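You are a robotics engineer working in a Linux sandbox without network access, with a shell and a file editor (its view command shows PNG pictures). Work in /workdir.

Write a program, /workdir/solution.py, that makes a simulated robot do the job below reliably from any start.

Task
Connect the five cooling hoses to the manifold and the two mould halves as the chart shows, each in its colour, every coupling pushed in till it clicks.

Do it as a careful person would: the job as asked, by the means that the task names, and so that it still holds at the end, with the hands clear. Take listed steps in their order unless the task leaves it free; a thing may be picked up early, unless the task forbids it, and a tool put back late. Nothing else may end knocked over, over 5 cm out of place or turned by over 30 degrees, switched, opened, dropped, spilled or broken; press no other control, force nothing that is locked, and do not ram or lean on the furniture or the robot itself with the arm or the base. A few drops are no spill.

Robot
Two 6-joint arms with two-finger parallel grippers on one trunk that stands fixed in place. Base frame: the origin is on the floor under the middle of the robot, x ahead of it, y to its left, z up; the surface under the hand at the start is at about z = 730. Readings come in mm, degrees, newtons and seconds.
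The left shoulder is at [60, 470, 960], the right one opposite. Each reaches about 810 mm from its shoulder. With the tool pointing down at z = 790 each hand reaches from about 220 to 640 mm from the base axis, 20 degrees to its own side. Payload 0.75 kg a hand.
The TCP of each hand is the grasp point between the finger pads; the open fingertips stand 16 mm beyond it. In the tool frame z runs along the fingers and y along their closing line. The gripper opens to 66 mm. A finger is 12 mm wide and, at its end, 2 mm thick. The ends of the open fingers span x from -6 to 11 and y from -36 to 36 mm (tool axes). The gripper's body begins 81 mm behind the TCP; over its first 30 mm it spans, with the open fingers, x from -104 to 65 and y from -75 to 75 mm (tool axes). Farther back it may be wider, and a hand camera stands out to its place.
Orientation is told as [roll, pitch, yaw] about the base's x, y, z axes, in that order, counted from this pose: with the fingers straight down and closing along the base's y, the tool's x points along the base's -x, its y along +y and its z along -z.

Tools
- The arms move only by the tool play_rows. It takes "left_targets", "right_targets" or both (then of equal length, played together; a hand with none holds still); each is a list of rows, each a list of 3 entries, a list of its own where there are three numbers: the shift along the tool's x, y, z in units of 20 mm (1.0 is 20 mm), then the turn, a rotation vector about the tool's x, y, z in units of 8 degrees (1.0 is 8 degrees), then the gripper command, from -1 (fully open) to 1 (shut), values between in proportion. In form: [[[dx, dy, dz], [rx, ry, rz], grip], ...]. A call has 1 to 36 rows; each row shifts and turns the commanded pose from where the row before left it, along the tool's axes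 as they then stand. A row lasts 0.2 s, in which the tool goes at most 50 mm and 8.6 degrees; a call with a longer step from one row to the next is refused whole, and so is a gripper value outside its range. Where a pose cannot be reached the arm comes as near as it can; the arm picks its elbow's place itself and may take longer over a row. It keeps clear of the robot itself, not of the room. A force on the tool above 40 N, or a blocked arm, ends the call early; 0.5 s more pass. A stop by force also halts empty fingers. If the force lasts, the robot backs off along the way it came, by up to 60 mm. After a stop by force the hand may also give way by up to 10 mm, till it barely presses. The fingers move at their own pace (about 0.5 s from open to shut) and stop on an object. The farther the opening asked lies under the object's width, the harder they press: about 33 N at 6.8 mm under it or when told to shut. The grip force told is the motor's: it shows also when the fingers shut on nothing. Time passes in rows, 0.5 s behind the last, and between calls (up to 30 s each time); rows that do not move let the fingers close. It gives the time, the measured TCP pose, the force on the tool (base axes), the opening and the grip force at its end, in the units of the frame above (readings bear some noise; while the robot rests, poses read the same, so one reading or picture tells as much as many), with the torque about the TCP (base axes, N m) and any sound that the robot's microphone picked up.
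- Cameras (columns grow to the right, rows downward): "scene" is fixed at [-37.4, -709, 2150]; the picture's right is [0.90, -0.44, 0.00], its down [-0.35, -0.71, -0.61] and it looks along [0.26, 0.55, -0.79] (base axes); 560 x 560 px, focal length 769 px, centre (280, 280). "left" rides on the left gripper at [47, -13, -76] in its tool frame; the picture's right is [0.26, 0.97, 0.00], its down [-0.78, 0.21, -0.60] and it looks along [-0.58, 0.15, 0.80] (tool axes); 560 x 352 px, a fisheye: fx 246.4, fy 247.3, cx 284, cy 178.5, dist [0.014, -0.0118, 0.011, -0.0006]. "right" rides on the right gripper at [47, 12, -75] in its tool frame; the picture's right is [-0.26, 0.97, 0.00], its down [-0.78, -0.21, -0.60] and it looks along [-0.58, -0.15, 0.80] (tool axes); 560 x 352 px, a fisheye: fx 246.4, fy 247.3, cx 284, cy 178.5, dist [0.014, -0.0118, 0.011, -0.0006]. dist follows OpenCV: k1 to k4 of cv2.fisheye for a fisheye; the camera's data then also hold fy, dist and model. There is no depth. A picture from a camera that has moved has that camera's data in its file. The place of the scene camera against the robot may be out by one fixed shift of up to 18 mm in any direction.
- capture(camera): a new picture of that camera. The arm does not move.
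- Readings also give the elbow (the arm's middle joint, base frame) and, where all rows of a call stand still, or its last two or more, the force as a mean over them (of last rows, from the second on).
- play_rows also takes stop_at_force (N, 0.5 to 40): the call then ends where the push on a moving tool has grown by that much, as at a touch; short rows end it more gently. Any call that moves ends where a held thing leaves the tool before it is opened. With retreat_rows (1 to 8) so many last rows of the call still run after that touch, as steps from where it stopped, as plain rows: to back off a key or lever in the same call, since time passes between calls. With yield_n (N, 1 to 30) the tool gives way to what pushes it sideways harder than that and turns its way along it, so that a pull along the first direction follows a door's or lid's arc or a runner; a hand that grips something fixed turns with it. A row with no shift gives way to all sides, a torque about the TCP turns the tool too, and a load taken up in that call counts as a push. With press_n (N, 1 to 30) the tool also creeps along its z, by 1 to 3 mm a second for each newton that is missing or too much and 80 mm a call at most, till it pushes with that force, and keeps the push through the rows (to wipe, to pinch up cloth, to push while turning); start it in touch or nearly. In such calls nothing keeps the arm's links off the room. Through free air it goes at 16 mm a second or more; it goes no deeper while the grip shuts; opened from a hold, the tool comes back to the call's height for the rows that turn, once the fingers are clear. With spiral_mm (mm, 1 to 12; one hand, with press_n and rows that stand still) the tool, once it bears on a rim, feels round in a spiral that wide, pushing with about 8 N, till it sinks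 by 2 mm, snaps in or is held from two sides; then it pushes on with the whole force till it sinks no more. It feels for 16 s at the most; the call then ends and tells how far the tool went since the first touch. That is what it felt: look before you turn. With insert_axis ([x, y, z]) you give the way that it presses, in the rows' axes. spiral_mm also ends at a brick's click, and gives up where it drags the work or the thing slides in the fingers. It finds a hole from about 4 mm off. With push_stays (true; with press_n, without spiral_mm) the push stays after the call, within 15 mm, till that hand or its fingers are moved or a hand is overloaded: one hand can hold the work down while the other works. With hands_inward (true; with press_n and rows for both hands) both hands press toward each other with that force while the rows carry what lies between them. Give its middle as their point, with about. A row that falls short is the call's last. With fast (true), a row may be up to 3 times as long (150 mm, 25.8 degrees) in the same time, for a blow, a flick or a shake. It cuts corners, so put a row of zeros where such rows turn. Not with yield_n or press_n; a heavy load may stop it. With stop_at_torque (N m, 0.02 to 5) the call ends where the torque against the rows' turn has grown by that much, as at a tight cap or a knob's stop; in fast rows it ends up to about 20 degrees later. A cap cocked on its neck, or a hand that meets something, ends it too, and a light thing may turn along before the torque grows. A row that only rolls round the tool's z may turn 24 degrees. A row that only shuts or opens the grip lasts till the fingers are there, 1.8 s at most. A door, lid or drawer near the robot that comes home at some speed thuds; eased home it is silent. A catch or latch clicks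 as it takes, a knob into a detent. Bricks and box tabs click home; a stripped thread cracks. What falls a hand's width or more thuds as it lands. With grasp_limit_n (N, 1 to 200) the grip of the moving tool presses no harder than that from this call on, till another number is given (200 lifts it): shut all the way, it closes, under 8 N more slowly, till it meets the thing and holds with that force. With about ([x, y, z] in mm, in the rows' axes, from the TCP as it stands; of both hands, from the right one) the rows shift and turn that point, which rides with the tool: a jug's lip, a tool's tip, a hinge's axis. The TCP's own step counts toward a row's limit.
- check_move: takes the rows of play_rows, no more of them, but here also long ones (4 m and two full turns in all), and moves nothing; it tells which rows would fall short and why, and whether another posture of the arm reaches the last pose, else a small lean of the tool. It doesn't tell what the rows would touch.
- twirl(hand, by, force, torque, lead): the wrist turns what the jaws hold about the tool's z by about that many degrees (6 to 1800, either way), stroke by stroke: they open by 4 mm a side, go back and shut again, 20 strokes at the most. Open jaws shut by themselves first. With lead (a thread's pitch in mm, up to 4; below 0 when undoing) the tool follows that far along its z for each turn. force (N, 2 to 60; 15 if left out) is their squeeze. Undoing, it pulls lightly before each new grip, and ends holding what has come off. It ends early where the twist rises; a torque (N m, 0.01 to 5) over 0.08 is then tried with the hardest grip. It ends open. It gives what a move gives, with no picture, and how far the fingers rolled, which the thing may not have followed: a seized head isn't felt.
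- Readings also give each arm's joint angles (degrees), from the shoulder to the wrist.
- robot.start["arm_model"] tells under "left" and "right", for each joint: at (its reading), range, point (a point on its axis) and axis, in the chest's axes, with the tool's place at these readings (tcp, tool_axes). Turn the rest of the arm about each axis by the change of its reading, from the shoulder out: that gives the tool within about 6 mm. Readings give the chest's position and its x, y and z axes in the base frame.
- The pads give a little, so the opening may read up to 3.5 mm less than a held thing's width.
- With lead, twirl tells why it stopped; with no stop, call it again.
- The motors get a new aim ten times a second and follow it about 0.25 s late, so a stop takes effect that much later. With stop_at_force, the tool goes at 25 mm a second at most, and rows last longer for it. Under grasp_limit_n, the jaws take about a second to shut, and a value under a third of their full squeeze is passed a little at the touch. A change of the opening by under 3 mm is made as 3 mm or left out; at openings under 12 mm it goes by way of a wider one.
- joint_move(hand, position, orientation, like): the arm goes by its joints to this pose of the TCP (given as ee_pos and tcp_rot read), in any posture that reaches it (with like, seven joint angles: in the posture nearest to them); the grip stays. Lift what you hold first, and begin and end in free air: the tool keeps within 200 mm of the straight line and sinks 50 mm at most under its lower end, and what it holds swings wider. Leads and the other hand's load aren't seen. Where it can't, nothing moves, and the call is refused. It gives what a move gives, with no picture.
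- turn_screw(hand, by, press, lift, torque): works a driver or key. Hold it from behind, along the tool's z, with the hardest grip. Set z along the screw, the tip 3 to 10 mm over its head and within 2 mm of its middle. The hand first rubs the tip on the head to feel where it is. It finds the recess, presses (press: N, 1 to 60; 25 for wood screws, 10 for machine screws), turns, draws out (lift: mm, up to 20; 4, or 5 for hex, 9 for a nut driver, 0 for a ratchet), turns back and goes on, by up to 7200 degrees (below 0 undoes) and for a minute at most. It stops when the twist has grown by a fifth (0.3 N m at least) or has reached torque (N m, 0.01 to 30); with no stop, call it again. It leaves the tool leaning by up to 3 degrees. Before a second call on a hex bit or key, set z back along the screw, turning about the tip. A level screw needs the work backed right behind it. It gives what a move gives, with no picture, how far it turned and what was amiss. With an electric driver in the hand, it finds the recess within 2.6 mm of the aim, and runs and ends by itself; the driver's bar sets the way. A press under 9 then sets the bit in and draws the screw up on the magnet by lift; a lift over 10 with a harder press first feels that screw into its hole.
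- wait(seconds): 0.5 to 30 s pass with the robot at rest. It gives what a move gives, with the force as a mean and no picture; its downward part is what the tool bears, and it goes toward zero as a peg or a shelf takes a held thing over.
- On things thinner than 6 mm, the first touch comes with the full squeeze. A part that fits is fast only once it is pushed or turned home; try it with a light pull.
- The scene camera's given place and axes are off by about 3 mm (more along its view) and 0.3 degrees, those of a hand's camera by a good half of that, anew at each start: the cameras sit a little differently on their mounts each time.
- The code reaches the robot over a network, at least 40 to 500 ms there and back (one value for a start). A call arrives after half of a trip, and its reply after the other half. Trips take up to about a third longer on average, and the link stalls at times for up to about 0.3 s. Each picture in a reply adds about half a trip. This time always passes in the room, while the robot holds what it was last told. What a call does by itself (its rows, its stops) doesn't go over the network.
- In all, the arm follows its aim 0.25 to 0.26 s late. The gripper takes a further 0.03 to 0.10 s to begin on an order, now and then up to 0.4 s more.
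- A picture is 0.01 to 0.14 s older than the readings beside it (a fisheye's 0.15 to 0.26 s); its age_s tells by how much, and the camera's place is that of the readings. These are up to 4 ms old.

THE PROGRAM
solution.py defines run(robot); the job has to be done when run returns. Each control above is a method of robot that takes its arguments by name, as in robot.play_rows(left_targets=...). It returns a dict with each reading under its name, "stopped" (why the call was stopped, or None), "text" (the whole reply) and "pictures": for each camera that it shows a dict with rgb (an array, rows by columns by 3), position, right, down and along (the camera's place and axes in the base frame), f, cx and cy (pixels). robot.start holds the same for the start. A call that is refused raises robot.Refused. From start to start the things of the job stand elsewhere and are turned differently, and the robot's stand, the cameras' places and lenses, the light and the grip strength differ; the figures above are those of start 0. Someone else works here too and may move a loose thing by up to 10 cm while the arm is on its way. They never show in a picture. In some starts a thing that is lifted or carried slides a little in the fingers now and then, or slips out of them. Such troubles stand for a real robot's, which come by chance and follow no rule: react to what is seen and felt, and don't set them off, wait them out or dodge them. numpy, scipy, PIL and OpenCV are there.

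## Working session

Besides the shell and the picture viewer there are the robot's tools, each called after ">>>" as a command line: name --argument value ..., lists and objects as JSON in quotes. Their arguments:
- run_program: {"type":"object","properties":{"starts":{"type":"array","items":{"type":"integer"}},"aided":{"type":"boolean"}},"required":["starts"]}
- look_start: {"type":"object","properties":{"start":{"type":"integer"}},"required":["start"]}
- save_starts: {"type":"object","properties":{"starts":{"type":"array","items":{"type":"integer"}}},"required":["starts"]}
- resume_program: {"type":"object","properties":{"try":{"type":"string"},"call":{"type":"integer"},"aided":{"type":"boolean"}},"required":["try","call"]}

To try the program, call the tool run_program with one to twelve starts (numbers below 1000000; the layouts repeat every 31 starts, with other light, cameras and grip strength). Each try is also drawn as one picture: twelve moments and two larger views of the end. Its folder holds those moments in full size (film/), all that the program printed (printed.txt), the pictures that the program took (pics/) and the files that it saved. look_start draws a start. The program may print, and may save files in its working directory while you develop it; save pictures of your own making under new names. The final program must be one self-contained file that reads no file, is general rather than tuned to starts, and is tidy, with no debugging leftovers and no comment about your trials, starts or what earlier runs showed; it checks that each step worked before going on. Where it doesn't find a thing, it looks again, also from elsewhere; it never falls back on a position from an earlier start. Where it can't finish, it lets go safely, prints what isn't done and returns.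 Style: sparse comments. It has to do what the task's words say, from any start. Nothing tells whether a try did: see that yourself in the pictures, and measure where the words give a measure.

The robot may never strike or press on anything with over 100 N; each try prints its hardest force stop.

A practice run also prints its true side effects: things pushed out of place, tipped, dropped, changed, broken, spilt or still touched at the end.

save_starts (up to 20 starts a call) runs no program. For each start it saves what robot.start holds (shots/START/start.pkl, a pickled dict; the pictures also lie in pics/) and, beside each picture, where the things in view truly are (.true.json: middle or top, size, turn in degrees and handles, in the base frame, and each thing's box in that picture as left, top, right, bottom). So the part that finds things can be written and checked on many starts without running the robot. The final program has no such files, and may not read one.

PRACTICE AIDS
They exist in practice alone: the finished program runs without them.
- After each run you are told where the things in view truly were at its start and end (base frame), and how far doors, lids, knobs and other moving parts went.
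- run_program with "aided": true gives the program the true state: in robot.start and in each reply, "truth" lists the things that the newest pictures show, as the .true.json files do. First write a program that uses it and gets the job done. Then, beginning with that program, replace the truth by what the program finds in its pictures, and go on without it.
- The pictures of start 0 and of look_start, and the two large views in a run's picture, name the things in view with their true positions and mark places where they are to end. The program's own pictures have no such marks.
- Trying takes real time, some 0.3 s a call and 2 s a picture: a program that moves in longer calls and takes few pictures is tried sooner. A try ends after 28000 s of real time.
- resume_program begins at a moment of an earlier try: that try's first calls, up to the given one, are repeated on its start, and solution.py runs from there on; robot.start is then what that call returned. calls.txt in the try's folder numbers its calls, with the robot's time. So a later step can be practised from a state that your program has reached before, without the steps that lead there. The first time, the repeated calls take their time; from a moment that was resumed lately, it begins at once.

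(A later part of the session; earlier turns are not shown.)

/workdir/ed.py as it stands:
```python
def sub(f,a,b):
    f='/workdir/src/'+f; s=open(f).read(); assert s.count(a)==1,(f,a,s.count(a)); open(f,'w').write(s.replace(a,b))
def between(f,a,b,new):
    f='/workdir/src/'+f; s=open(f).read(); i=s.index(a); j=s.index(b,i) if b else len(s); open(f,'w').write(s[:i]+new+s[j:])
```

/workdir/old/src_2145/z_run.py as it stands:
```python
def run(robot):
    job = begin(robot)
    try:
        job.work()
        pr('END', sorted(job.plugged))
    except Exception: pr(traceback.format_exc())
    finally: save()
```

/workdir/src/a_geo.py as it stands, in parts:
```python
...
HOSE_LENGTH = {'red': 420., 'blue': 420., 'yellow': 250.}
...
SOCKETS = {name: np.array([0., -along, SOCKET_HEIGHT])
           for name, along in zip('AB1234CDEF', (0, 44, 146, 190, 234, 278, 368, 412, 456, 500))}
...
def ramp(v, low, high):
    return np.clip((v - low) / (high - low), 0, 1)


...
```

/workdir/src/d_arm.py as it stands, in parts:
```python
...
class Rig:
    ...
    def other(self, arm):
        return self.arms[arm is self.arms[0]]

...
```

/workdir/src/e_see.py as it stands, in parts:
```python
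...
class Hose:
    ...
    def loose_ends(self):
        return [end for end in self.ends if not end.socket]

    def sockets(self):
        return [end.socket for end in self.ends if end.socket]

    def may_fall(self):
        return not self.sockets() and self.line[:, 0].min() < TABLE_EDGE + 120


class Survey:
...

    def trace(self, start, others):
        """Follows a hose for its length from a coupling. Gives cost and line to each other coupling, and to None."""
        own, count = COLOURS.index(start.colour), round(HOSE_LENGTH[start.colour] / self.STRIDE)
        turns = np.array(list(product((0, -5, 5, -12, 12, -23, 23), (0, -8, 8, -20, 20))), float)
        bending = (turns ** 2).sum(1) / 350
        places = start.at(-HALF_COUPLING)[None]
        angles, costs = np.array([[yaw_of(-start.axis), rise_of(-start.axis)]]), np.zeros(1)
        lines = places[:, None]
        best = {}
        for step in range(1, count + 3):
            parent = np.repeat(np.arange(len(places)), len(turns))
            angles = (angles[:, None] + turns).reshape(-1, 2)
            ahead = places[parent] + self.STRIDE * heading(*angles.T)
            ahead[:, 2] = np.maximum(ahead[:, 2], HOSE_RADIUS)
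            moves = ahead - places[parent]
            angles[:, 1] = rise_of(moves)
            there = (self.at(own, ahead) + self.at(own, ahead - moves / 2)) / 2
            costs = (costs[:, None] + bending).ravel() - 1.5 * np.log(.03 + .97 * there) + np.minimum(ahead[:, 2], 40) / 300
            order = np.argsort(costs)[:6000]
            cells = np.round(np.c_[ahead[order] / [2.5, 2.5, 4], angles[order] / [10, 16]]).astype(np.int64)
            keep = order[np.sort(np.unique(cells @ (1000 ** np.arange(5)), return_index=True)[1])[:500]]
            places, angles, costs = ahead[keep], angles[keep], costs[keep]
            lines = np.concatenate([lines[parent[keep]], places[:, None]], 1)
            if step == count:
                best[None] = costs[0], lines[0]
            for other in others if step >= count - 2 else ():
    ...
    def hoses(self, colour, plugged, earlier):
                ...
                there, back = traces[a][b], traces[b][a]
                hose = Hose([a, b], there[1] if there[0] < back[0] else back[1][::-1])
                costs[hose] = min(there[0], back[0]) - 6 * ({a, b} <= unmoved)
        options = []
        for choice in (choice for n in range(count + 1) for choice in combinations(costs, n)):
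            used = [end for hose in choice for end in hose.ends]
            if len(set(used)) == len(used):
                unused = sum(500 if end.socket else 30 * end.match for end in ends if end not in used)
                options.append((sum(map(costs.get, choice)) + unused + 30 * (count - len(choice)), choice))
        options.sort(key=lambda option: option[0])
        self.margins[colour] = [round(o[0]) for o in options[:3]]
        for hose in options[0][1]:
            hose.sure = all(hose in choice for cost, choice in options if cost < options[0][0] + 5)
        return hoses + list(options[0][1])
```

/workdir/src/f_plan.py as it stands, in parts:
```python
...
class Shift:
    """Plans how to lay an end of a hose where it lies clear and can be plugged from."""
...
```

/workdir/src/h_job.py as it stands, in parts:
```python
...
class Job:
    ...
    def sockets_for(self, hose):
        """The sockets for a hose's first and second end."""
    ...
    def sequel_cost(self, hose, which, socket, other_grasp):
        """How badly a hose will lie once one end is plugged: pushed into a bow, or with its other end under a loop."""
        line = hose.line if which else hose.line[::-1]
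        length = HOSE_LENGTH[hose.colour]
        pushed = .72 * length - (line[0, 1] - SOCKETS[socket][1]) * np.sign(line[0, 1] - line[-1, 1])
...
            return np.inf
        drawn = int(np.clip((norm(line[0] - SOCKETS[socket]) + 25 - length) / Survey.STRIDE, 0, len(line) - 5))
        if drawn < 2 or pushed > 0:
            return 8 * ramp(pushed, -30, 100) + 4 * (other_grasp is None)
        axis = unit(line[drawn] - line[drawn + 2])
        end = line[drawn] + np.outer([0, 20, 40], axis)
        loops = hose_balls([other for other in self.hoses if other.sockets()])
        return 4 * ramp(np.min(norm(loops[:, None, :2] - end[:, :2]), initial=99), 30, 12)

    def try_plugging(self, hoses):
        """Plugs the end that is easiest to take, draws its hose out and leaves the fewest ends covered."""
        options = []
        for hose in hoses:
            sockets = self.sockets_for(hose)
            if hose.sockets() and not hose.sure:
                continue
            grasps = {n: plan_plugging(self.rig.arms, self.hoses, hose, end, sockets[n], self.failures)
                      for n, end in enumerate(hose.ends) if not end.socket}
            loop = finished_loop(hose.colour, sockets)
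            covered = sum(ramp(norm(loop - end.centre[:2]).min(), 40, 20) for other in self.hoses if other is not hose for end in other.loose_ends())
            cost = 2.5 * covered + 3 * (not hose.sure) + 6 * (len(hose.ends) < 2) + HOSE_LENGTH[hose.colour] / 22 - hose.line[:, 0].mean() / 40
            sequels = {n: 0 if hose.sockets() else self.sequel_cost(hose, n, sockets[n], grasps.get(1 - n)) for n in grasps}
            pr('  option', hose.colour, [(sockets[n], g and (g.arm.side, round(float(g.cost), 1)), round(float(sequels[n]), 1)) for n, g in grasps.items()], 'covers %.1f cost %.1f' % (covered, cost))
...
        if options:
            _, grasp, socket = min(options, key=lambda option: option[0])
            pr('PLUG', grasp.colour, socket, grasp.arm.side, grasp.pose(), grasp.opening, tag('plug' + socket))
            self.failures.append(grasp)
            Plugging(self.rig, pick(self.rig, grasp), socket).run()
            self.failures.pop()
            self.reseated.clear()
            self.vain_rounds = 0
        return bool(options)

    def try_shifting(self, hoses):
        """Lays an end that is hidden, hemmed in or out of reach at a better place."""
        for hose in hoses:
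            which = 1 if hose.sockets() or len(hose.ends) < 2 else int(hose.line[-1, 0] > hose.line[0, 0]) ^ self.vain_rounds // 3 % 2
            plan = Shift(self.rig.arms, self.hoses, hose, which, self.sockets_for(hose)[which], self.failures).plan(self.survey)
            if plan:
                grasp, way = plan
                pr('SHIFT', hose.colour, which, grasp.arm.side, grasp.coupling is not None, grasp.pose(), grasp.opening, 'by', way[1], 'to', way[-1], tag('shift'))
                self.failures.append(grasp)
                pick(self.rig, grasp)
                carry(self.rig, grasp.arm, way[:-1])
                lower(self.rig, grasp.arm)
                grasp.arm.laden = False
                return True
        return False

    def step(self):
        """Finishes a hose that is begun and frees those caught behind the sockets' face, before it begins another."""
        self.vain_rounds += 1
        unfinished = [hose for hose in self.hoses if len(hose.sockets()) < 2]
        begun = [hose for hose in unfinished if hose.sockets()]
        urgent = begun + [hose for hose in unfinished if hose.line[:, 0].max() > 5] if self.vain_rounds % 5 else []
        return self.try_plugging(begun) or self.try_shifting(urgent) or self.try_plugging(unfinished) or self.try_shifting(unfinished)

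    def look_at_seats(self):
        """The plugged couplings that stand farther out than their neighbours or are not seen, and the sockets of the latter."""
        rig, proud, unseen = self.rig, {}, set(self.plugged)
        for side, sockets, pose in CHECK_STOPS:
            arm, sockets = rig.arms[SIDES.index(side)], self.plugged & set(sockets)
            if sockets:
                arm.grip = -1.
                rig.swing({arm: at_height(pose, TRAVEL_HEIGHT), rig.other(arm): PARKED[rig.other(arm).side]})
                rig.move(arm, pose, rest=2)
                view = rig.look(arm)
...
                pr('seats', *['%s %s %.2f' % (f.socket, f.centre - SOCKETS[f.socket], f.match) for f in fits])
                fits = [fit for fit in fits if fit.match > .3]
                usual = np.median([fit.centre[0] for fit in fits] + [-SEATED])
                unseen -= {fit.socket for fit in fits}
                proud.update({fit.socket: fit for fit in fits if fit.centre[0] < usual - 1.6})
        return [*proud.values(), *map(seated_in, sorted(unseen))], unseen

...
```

View /workdir/v/a.png

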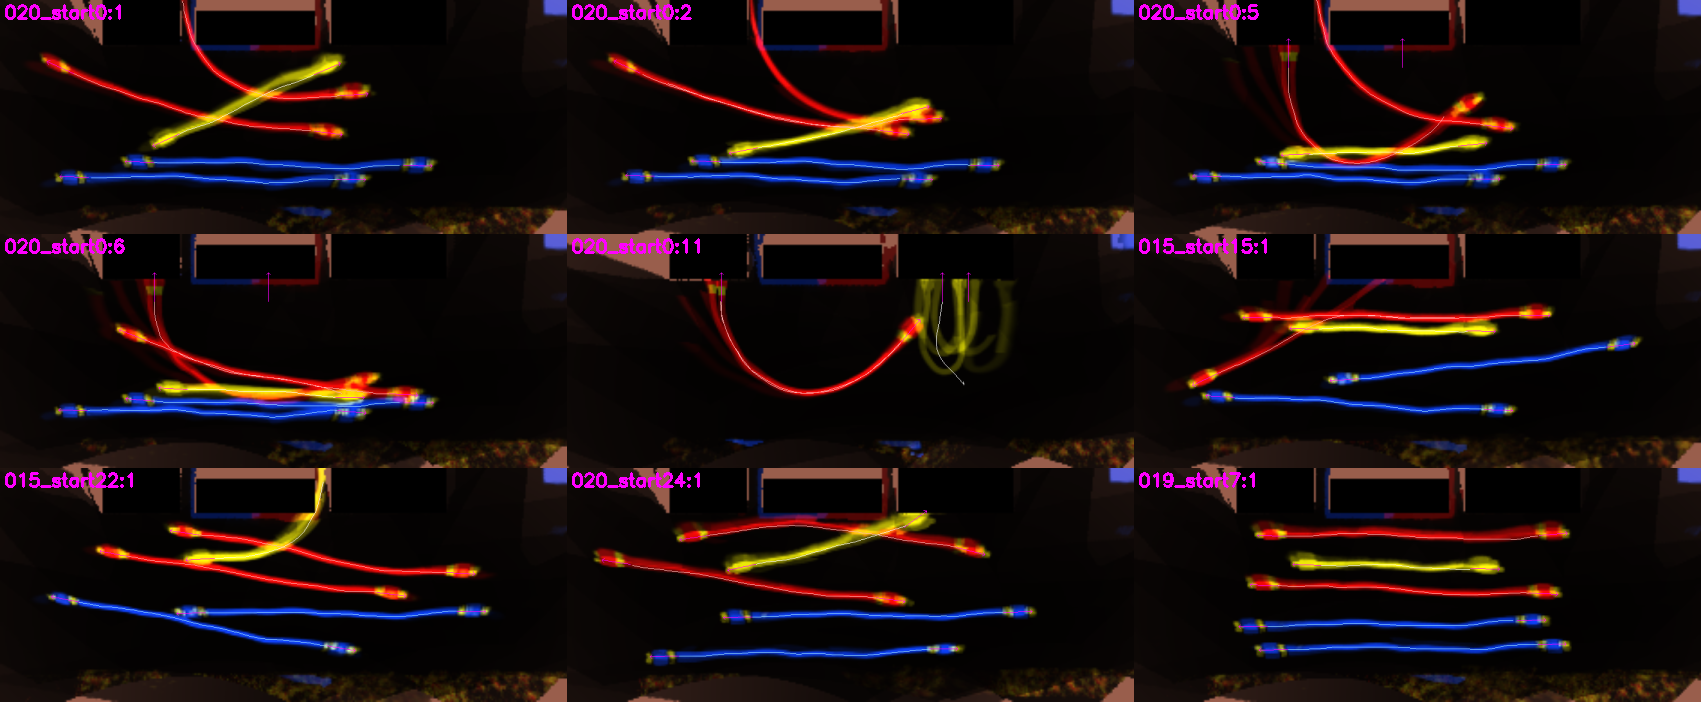

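```bash
cd /workdir && python3 - <<'E'
from ed import *
sub('e_see.py','''    def trace(self, start, others):
        """Follows a hose for its length from a coupling. Gives cost and line to each other coupling, and to None."""
''','''    def trace(self, start, others, claimed=None):
        """Follows a hose for its length from a coupling. Gives cost and line to each other coupling, and to None."""
''')
sub('e_see.py','''            costs = (costs[:, None] + bending)''','''            if claimed:
                there = np.minimum(there, .15 + ramp(claimed.query(ahead, distance_upper_bound=10)[0], 5, 10))
            costs = (costs[:, None] + bending)''')
sub('e_see.py','''        for hose in options[0][1]:
            hose.sure = all(hose in choice for cost, choice in options if cost < options[0][0] + 5)
        return hoses + list(options[0][1])''','''        hoses += options[0][1]
        for hose in options[0][1]:
            hose.sure = all(hose in choice for cost, choice in options if cost < options[0][0] + 5)
            twins = [ndi.zoom(other.line, (3, 1), order=1) for other in hoses if other is not hose and len(other.ends) > 1]
            if len(hose.ends) < 2 and twins:
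                hose.line = self.trace(hose.ends[0], [], cKDTree(twins[0]))[None][1]
        return hoses''')
sub('e_see.py',"30 * (count - len(choice))","16 * (count - len(choice))")
sub('e_see.py','''    def may_fall(self):''','''    def surplus(self, which, socket):
        """How much too near the other end lies to a socket, along their row, for the hose to be pulled there and not pushed."""
        near, far = self.line[[-1, 0] if which else [0, -1], 1]
        return .72 * HOSE_LENGTH[self.colour] - (far - SOCKETS[socket][1]) * np.sign(far - near)

    def may_fall(self):''')
sub('h_job.py',"""        length = HOSE_LENGTH[hose.colour]
        pushed = .72 * length - (line[0, 1] - SOCKETS[socket][1]) * np.sign(line[0, 1] - line[-1, 1])
""","""        length, pushed = HOSE_LENGTH[hose.colour], hose.surplus(which, socket)
""")
sub('h_job.py',"""            which = 1 if hose.sockets() or len(hose.ends) < 2 else int(hose.line[-1, 0] > hose.line[0, 0]) ^ self.vain_rounds // 3 % 2
            plan = Shift(self.rig.arms, self.hoses, hose, which, self.sockets_for(hose)[which], self.failures).plan(self.survey)
""","""            sockets, which = self.sockets_for(hose), 1
            if len(hose.loose_ends()) == 2:
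                which = min((0, 1), key=lambda n: hose.surplus(n, sockets[n]) - 1000 * (hose.ends[n].centre[0] > 0))
                which ^= self.vain_rounds // 4 % 2
            plan = Shift(self.rig.arms, self.hoses, hose, which, sockets[which], self.failures).plan(self.survey)
""")
between('h_job.py',"    def step(self):","    def look_at_seats",'''    def step(self):
        """Finishes a hose that is begun, frees those caught behind the sockets' face and does the short one before the others."""
        self.vain_rounds += 1
        unfinished = [hose for hose in self.hoses if len(hose.sockets()) < 2]
        begun = [hose for hose in unfinished if hose.sockets()]
        urgent = begun + [hose for hose in unfinished if hose.line[:, 0].max() > 5] if self.vain_rounds % 5 else []
        short = [hose for hose in unfinished if hose.colour == 'yellow' and self.vain_rounds < 4]
        return (self.try_plugging(begun) or self.try_shifting(urgent) or self.try_plugging(short) or self.try_shifting(short)
                or self.try_plugging(unfinished) or self.try_shifting(unfinished))

''')
sub('h_job.py'," + HOSE_LENGTH[hose.colour] / 22 - hose"," - hose")
E
python3 t4.py 020_start0:1 020_start0:2 020_start0:3 020_start0:6 020_start0:11 015_start15:1 015_start22:1 020_start24:1 019_start1:1 2>&1 | cut -c1-200
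```

```text
== 020_start0:1
   red True [ -81.8 -376.5   11.6] -86 m1.06 [ 74.  -91.2 104. ]
   red True [-144.9 -333.3   11.1] -98 m1.06 [-35.6 112.7  11.7] 66 m0.99 
   blue True [-193.7  -19.2   11.8] 89 m1.05 [-199.2 -482.9   13.4] -91 m1.05 
   blue True [-218.6   90.    11.6] 90 m1.05 [-222.9 -372.2   12.2] -91 m0.81 
   yellow True [ -38.6 -332.    10.8] -67 m1.07 [-157.1  -63.    11.3] 115 m1.06 
SHIFT red 1 left False [ -42.9 -144.4    7.7   46.9   20.     0. ] 22.0 by [-240.  -109.5   85.    46.9   20.     0. ] to [-165.  -130.    30.    76.9   20.     0. ] 
time 0.7
== 020_start0:2
   red True [-121.5 -387.1   10.8] -89 m1.06 [109.2 -94.8   4. ]
   red True [-144.1 -332.9   11. ] -97 m1.06 [-35.1 113.4  11.6] 66 m0.93 
   blue True [-192.7  -18.1   10. ] 89 m1.06 [-199.  -482.8   12.5] -91 m1.05 
   blue True [-222.7 -372.1   11.7] -91 m1.01 [-217.    91.9   10.6] 89 m1.01 
   yellow True [-107.  -366.9   11.2] -75 m1.06 [-174.7  -80.9   10.7] 101 m1.06 
SHIFT red 1 left False [ -42.3 -129.6    7.7   35.    20.8    0. ] 22.0 by [-219.  -106.5   85.    35.    20.     0. ] to [-210. -115.   30.   65.   20.    0.] 
time 1.0
== 020_start0:3
   red True [-123.8 -388.3   10.8] -84 m1.06 [108.9 -87.6   4. ]
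   red True B 0 m1.00 [-138.6 -366.2   10.2] -83 m1.02 
   blue True [-193.   -17.7    9.3] 88 m1.06 [-198.8 -482.6   12.5] -91 m1.05 
   blue True [-217.    92.5    9.3] 89 m1.04 [-222.8 -372.    12. ] -90 m0.94 
   yellow True [-103.7 -362.3    9.7] -58 m1.07 [-182.   -89.    10.3] 89 m0.98 
  option red [('3', None, 0.0)] covers 1.0 cost 6.2
SHIFT red 1 left True [-140.8 -361.2   13.5  -83.3   19.5   26. ] 30.0 by [-165.5 -345.6   85.   -83.3   20.     0. ] to [-165.  -400.    30.   -83.3   20.     0. ] 
time 0.3
== 020_start0:6
   red True [-92.1  -7.5  10.9] 69 m1.06 [-191.1 -459.4   12.8] -92 m1.06 
   blue True [-200.   -19.4   10.9] 85 m1.06 [-204.8 -484.6   11.9] -90 m1.05 
   blue True [-217.5   91.5   10.5] 89 m1.05 [-220.  -373.1   11.2] -95 m0.73 
   yellow True [-196.2 -370.4   14.2] -91 m1.06 [-181.4  -74.7   11. ] 87 m1.06 
  option yellow [('E', None, 2.5), ('D', ('left', 7.7), inf)] covers 0.0 cost 4.7
SHIFT yellow 0 left False [-186.6 -267.4    7.7  -94.3   19.9    0. ] 17.0 by [-182.2 -208.8   85.   -94.3   20.     0. ] to [-135.  -205.    30.   -79.3   20.     0. ] 
time 0.8
== 020_start0:11
   red True B 0 m1.00 [ -84.4 -359.7    8.3] -39 m1.06 
  option red [('3', ('left', 1.2), 0.0)] covers 0.0 cost 3.5
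PLUG red 3 left [ -87.4 -357.2    8.   -39.5   20.5    0. ] 30.0 
time 0.3
== 015_start15:1
   red True [-165.4   93.9    8.8] 115 m1.06 [ -69.6 -323.9   10.9]
   red True [ -58.6 -456.3    9.5] -90 m1.06 [-62.8   7.6   9.2] 90 m1.06 
   blue True [-109.2 -598.3    9.1] -83 m1.06 [-166.7 -136.5    8.4] 94 m1.06 
   blue True [-216.8 -394.2   10. ] -93 m1.06 [-194.2   70.3    8.3] 87 m1.06 
   yellow True [ -85.9 -365.2   10.5] -91 m1.07 [-81.2 -69.9  10.4] 89 m1.06 
  option yellow [('E', ('left', 11.4), 0.0), ('D', None, inf)] covers 1.0 cost 4.6
PLUG yellow E left [ -85.9 -360.9   11.4  -91.3   20.9    7. ] 25.0 
time 0.3
== 015_start22:1
   red True [ -99.  -554.4    9.7] -92 m1.06 [-31.1 -94.1   8. ] 82 m1.06 
   red True [-66.   23.6   7.4] 79 m1.06 [-134.1 -438.9    8.5] -98 m1.06 
   blue True [-163.  -572.4    9.1] -90 m1.06 [-165.6 -105.     9.8] 91 m0.96 
   blue True [-224.4 -355.1    9.1] -100 m1.06 [-142.8  104.5    7.3] 79 m1.03 
   yellow True [ -75.5 -120.1    8.6] 93 m1.07 [  52.7 -325.4   10. ]
SHIFT yellow 1 left False [ -37.4 -286.2   12.7  -46.1   20.2    0. ] 22.0 by [-159.  -313.3   85.   -46.1   20.     0. ] to [-180.  -310.    30.  -106.1   20.     0. ] 
time 0.4
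== 020_start24:1
   red True [-39.3   1.9  11.4] 98 m1.06 [ -62.2 -459.5   10.1] -105 m0.54 
   red True [-80.3 131.4  14.3] 81 m0.89 [-143.1 -325.9    6.6] -96 m0.79 
   blue True [-172.6  -70.7   10.8] 92 m0.79 [-163.2 -537.7    6.8] -89 m0.47 
   blue True [-237.4   50.9   13. ] 91 m0.71 [-225.1 -414.1    4.1] -89 m0.70 
   yellow True [-89.2 -77.3  12. ] 102 m1.06 [  -8.9 -367.3    8.9] -54 m0.97 
  option yellow [('D', ('left', 5.5), inf), ('E', None, 0.0)] covers 1.0 cost 3.9
SHIFT yellow 1 left False [ -52.8 -236.5    6.5  -75.5    4.8    0. ] 22.0 by [ -95.  -193.3   85.   -75.5    0.     0. ] to [-105.  -190.    30.   -90.5    0.     0. ] 
time 1.5
== 019_start1:1
   red True [-112.  -503.9    8.4] -91 m1.06 [-106.1  -37.7    9.3] 89 m1.06 
   red True [-148.8 -411.1    8.1] -87 m1.06 [-164.6   53.2    9.3] 92 m1.06 
   blue True [-152.6 -583.5    9.4] -87 m1.06 [-178.3 -118.1    9.1] 93 m0.97 
   blue True [-223.5 -409.5    8.6] -92 m1.05 [-209.8   54.2    9.5] 87 m0.89 
   yellow True [ -32.2 -465.7    8.8] -86 m1.07 [ -58.2 -169.6    8.9] 94 m1.06 
  option yellow [('E', ('left', 9.6), 0.0), ('D', ('left', 5.5), inf)] covers 1.1 cost 4.0
PLUG yellow E left [ -33.  -460.9   10.7  -85.5   21.6   14. ] 30.0 
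time 0.9
```

View /workdir/v/a.png

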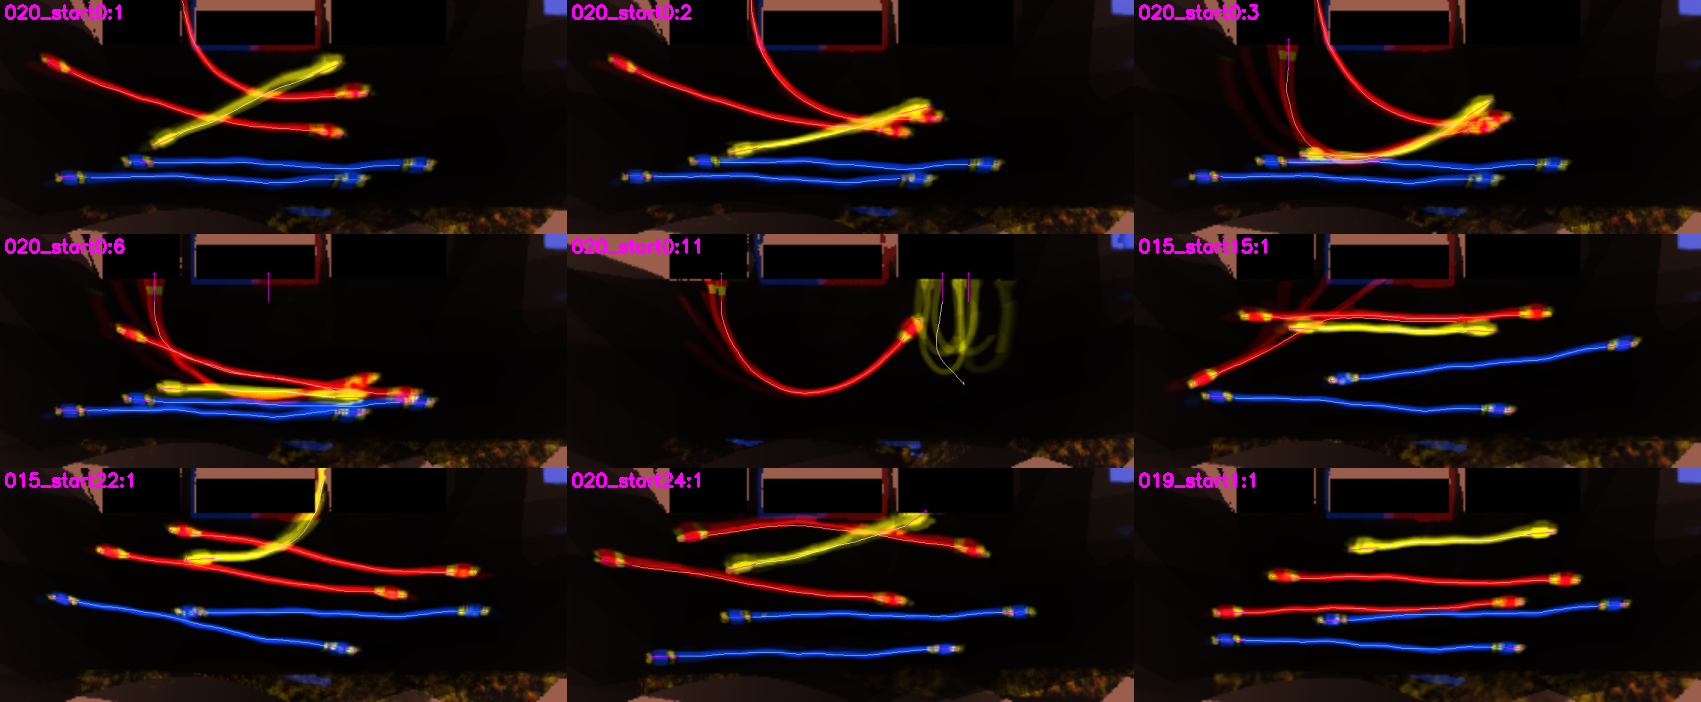

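```bash
cd /workdir && cat mk.sh && cat src/z_run.py && sh mk.sh src/z_run.py && wc -l src/*.py solution.py && ls runs | tail -20
```

```text
cd /workdir; cat src/[a-w]_*.py src/y_log.py $1 > solution.py; python3 -m py_compile solution.py
def run(robot):
    job = begin(robot); job.ROUNDS = 22
    try:
        pr('END', job.work(), sorted(job.plugged))
    except Exception: pr(traceback.format_exc())
    finally: save()
   196 src/a_geo.py
   119 src/b_view.py
   127 src/c_cal.py
   153 src/d_arm.py
   289 src/e_see.py
   285 src/f_plan.py
   275 src/g_act.py
   187 src/h_job.py
    63 src/y_log.py
    34 src/z_e1.py
    23 src/z_e2.py
    31 src/z_e3.py
    36 src/z_e4.py
    26 src/z_e5.py
    12 src/z_h.py
    16 src/z_r2.py
     6 src/z_run.py
    15 src/z_t1.py
    25 src/z_t2.py
  1700 solution.py
  3618 total
013_start1
013_start7
014_start1
015_start0
015_start15
015_start22
015_start7
016_start7
017_start7
018_start7
019_start1
019_start7
020_start0
020_start24
021_start0
022_start0
023_start0
024_start0
025_start0
026_start0
```

```bash
cd /workdir && cat src/h_job.py src/y_log.py
```

```text
# ---------------------------------------------------------------- the job

class Job:
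    ROUNDS = 45

    def __init__(self, robot):
        self.rig = Rig(robot)
        self.plugged = self.rig.plugged
        self.hoses, self.failures = [], []
        self.survey = None
        self.vain_rounds = 0
        self.reseated, self.doubtful = [], []

    def all_plugged(self):
        return len(self.plugged) == len(SOCKETS)

    def find_mould(self):
        """Looks for the manifold's rings from several places, then shows the sockets to both hands."""
        rig = self.rig
        left, right = rig.arms
        for x, y, pitch in ((350, 220, 5), (300, 100, 5), (400, 320, 5), (280, 200, 25), (420, 120, 20), (300, 380, 20), (400, 20, 10)):
            rig.swing({left: np.array([x, y, 210, 0, pitch, 0.]), right: np.array([330, -300, 210, 0, 5, 0.])})
            rig.look(left)
            if rig.calibration.found:
                self.tour(SURVEY_STOPS[::-1])
                return

    def tour(self, stops):
        views = []
        for arm in self.rig.arms:
            arm.grip = -1.
        for stop in stops:
            self.rig.swing(dict(zip(self.rig.arms, stop)))
            views += [self.rig.look(arm) for arm in self.rig.arms]
        return views

    def look_round(self):
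        """Surveys the table, from other places after rounds that brought nothing."""
        aside = (0, 0, 35, -35)[self.vain_rounds % 4]
        self.survey = Survey(self.tour(SURVEY_STOPS + aside * np.array([0, 1, 0, -.25, 0, 0])))
        self.hoses = [hose for colour in COLOURS for hose in self.survey.hoses(colour, self.plugged, self.hoses)]
        show(self)

    def sockets_for(self, hose):
        """The sockets for a hose's first and second end."""
        links = [sockets for colour, *sockets in CHART if colour == hose.colour]
        if hose.sockets():
            return next(link for a, b in links for link in ([a, b], [b, a]) if link[0] == hose.ends[0].socket)
        links = [sockets for sockets in links if not self.plugged & set(sockets)]
        mates = [other for other in self.hoses if other.colour == hose.colour and other is not hose and not other.sockets()]
        sockets = links[-any(other.line[:, 1].mean() > hose.line[:, 1].mean() for other in mates)]
        return sockets if hose.line[0, 1] > hose.line[-1, 1] else sockets[::-1]

    def sequel_cost(self, hose, which, socket, other_grasp):
        """How badly a hose will lie once one end is plugged: pushed into a bow, or with its other end under a loop."""
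        line = hose.line if which else hose.line[::-1]
        length, pushed = HOSE_LENGTH[hose.colour], hose.surplus(which, socket)
        if pushed > 80 and self.vain_rounds < 5 and any(other.may_fall() for other in self.hoses if other is not hose):
            return np.inf
        drawn = int(np.clip((norm(line[0] - SOCKETS[socket]) + 25 - length) / Survey.STRIDE, 0, len(line) - 5))
        if drawn < 2 or pushed > 0:
            return 8 * ramp(pushed, -30, 100) + 4 * (other_grasp is None)
        axis = unit(line[drawn] - line[drawn + 2])
        end = line[drawn] + np.outer([0, 20, 40], axis)
        loops = hose_balls([other for other in self.hoses if other.sockets()])
        return 4 * ramp(np.min(norm(loops[:, None, :2] - end[:, :2]), initial=99), 30, 12)

    def try_plugging(self, hoses):
        """Plugs the end that is easiest to take, draws its hose out and leaves the fewest ends covered."""
        options = []
        for hose in hoses:
            sockets = self.sockets_for(hose)
            if hose.sockets() and not hose.sure:
                continue
            grasps = {n: plan_plugging(self.rig.arms, self.hoses, hose, end, sockets[n], self.failures)
                      for n, end in enumerate(hose.ends) if not end.socket}
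            loop = finished_loop(hose.colour, sockets)
            covered = sum(ramp(norm(loop - end.centre[:2]).min(), 40, 20) for other in self.hoses if other is not hose for end in other.loose_ends())
            cost = 2.5 * covered + 3 * (not hose.sure) + 6 * (len(hose.ends) < 2) - hose.line[:, 0].mean() / 40
            sequels = {n: 0 if hose.sockets() else self.sequel_cost(hose, n, sockets[n], grasps.get(1 - n)) for n in grasps}
            pr('  option', hose.colour, [(sockets[n], g and (g.arm.side, round(float(g.cost), 1)), round(float(sequels[n]), 1)) for n, g in grasps.items()], 'covers %.1f cost %.1f' % (covered, cost))
            options += [(cost + .4 * grasp.cost + sequels[n], grasp, sockets[n]) for n, grasp in grasps.items() if grasp and sequels[n] < np.inf]
        if options:
            _, grasp, socket = min(options, key=lambda option: option[0])
            pr('PLUG', grasp.colour, socket, grasp.arm.side, grasp.pose(), grasp.opening, tag('plug' + socket))
            self.failures.append(grasp)
            Plugging(self.rig, pick(self.rig, grasp), socket).run()
            self.failures.pop()
            self.reseated.clear()
            self.vain_rounds = 0
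        return bool(options)

    def try_shifting(self, hoses):
        """Lays an end that is hidden, hemmed in or out of reach at a better place."""
        for hose in hoses:
            sockets, which = self.sockets_for(hose), 1
            if len(hose.loose_ends()) == 2:
                which = min((0, 1), key=lambda n: hose.surplus(n, sockets[n]) - 1000 * (hose.ends[n].centre[0] > 0))
                which ^= self.vain_rounds // 4 % 2
            plan = Shift(self.rig.arms, self.hoses, hose, which, sockets[which], self.failures).plan(self.survey)
            if plan:
                grasp, way = plan
                pr('SHIFT', hose.colour, which, grasp.arm.side, grasp.coupling is not None, grasp.pose(), grasp.opening, 'by', way[1], 'to', way[-1], tag('shift'))
                self.failures.append(grasp)
                pick(self.rig, grasp)
                carry(self.rig, grasp.arm, way[:-1])
                lower(self.rig, grasp.arm)
                grasp.arm.laden = False
                return True
        return False

    def step(self):
        """Finishes a hose that is begun, frees those caught behind the sockets' face and does the short one before the others."""
        self.vain_rounds += 1
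        unfinished = [hose for hose in self.hoses if len(hose.sockets()) < 2]
        begun = [hose for hose in unfinished if hose.sockets()]
        urgent = begun + [hose for hose in unfinished if hose.line[:, 0].max() > 5] if self.vain_rounds % 5 else []
        short = [hose for hose in unfinished if hose.colour == 'yellow' and self.vain_rounds < 4]
        return (self.try_plugging(begun) or self.try_shifting(urgent) or self.try_plugging(short) or self.try_shifting(short)
                or self.try_plugging(unfinished) or self.try_shifting(unfinished))

    def look_at_seats(self):
        """The plugged couplings that stand farther out than their neighbours or are not seen, and the sockets of the latter."""
        rig, proud, unseen = self.rig, {}, set(self.plugged)
        for side, sockets, pose in CHECK_STOPS:
            arm, sockets = rig.arms[SIDES.index(side)], self.plugged & set(sockets)
            if sockets:
                arm.grip = -1.
                rig.swing({arm: at_height(pose, TRAVEL_HEIGHT), rig.other(arm): PARKED[rig.other(arm).side]})
                rig.move(arm, pose, rest=2)
                view = rig.look(arm)
                fits = [SeatedFit([view], seated_in(socket)).solve([5, 4, .5], [5, 1]) for socket in sorted(sockets)]
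                pr('seats', *['%s %s %.2f' % (f.socket, f.centre - SOCKETS[f.socket], f.match) for f in fits])
                fits = [fit for fit in fits if fit.match > .3]
                usual = np.median([fit.centre[0] for fit in fits] + [-SEATED])
                unseen -= {fit.socket for fit in fits}
                proud.update({fit.socket: fit for fit in fits if fit.centre[0] < usual - 1.6})
        return [*proud.values(), *map(seated_in, sorted(unseen))], unseen

    def check_seats(self):
        """Pushes doubtful couplings home again, twice at the most. Tells whether none was left to push."""
        self.doubtful, unseen = self.look_at_seats()
        couplings = [coupling for coupling in self.doubtful if self.reseated.count(coupling.socket) < 2]
        for coupling in couplings:
            pr('RESEAT', coupling.socket, coupling.centre, tag('reseat'))
            self.reseated.append(coupling.socket)
            if not reseat(self.rig, coupling):
                self.plugged -= unseen & {coupling.socket}
            self.clear_hands()
        return not couplings

    def clear_hands(self):
        """Lays down what a hand still holds, and lifts both hands clear."""
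        for arm in self.rig.arms:
            if arm.laden and arm.opening > 3:
                with suppress(Setback):
                    lower(self.rig, arm)
            for _ in range(3):
                if arm.laden or arm.pose()[2] < TRAVEL_HEIGHT - 25:
                    with suppress(Setback):
                        let_go(self.rig, arm)

    def work(self):
        """Works by rounds till all couplings are seen to be home, and tells whether they are."""
        troubled = False
        for _ in range(self.ROUNDS):
            try:
                if not self.rig.calibration.found:
                    self.find_mould()
                    continue
                if troubled or self.vain_rounds % 4 == 3 or self.all_plugged():
                    troubled = False
                    if self.check_seats() and self.all_plugged():
                        self.rig.swing({arm: PARKED[arm.side] for arm in self.rig.arms})
                        return True
                if not self.all_plugged():
                    tag('survey')
                    self.look_round()
                    self.step()
            except Setback as setback:
                print('Setback:', setback)
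                pr('SETBACK', setback)
                troubled = any(arm.pose()[2] < CARRY_HEIGHT + 20 and arm.grip > 0 for arm in self.rig.arms)
            self.clear_hands()
        return False
# ---- development only
import pickle, sys, time, traceback, copy
np.set_printoptions(linewidth=200, suppress=True, precision=1)
LOG = []; OUT = []; STATE = {}; RESUME = None
def pr(*a):
    if not OUT: OUT.append(open('out.txt', 'w'))
    print(STATE.get('n', 0), *a, file=OUT[0], flush=True)
class Spy:
    def __init__(s, robot):
        s.r = robot; s.start = RESUME['start'] if RESUME else robot.start; s.Refused = robot.Refused
        STATE['n'] = RESUME['base'] if RESUME else 0
        LOG.append(('start', {}, s.start, dict(base=STATE['n'], cal=RESUME and RESUME['cal'])))
    def __getattr__(s, name):
        def f(**k):
            o = getattr(s.r, name)(**k); STATE['n'] += 1
            job = STATE['job']; rig = job.rig
            if 'truth' in o and name == 'capture': STATE['truth'] = o['truth']
            o2 = dict(o); o2.pop('text', None)
            if name == 'capture':
                o2['pictures'] = {c: {**d, 'rgb': cv2.imencode('.png', d['rgb'])[1]} for c, d in o['pictures'].items()}
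            elif o['stopped'] or o.get('heard'): pr('   **', o['stopped'], o.get('heard'))
            STATE['reply'] = o if name != 'capture' else STATE.get('reply')
            LOG.append((name, k if name == 'capture' else {n: len(v) if isinstance(v, list) else v for n, v in k.items()}, o2,
                        dict(tag=STATE.get('tag'), cal=copy.deepcopy({n: v for n, v in vars(rig.calibration).items() if n != 'chains'}), job=dict(plugged=copy.copy(job.plugged), vain_rounds=job.vain_rounds),
                             arms={a.side: dict(lean=a.lean, aim=a.aim, sag=a.sag, grip=a.grip, laden=a.laden, camera=a.camera, farther=a.farther) for a in rig.arms})))
            if STATE['n'] % 100 == 0: save()
            return o
        return f
def save(): pickle.dump(LOG, open('log.pkl', 'wb'))
def begin(robot):
    job = STATE['job'] = Job(Spy(robot))
    if RESUME:
        vars(job.rig.calibration).update(copy.deepcopy(RESUME['cal'])); vars(job).update(RESUME['job'] or {}); job.rig.plugged = job.plugged
        for a in job.rig.arms: vars(a).update(RESUME['arms'][a.side])
    return job
def truth_near(p):
    cal = STATE['job'].rig.calibration
    T = [((np.array(t['centre']) - cal.x[:3]) @ rot(UP * cal.x[3]), t['tilt'], t['centre']) for t in STATE.get('truth') or [] if t['name'].endswith('coupling')]
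    if T:
        t = min(T, key=lambda t: norm(t[0] - p)); return 'TRUE %s tilt %s' % (t[0] - p, t[1])
    return ''
def tag(name):
    STATE['k'] = STATE.get('k', 0) + (name == 'survey'); STATE['tag'] = '%s_%d' % (name, STATE['k'])
    return 'cpu %.0f' % time.process_time()
def show(job):
    sv = job.survey
    pr('survey', STATE['k'], sv.margins, 'cpu %.0f' % time.process_time())
    for h in job.hoses:
        if len(h.sockets()) < 2: pr('  ', h.colour, h.sure, *['%s %.0f m%.2f' % (e.socket or e.centre, yaw_of(e.axis), e.match) for e in h.ends], h.line[-1] if len(h.ends) < 2 else '')
    out = []
    for c, *ss in CHART:
        for s in ss:
            if s in job.plugged:
                f = SeatedFit(sv.views, seated_in(s)).solve([3, 3, 3], [2, 2]); out.append('%s %s %.2f' % (s, f.centre - SOCKETS[s], f.match))
    if out: pr('   seated', *out)
    g = np.moveaxis(sv.grid[..., :2].max(-1), 0, -1); k = 3
    im = np.clip(g @ np.array([[0, 0, 255], [255, 60, 0], [0, 255, 255]], np.float32), 0, 255).astype(np.uint8)
    im = cv2.resize(im[::-1, ::-1], None, fx=k, fy=k)
    px = lambda p: np.int32((np.array(sv.SHAPE[:2]) - .5 - (p[..., :2] - sv.LOW[:2]) / 3) * k)[..., ::-1]
    for h in job.hoses:
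        cv2.polylines(im, [px(h.line)], False, dict(red=(180, 180, 255), blue=(255, 220, 150), yellow=(255, 255, 255))[h.colour], 2 if len(h.sockets()) == 2 else 1)
        for a in h.ends: cv2.arrowedLine(im, tuple(px(a.at(-24))), tuple(px(a.at(24))), (255, 0, 255), 2)
    cv2.imwrite('top%02d.png' % STATE['k'], im)
```

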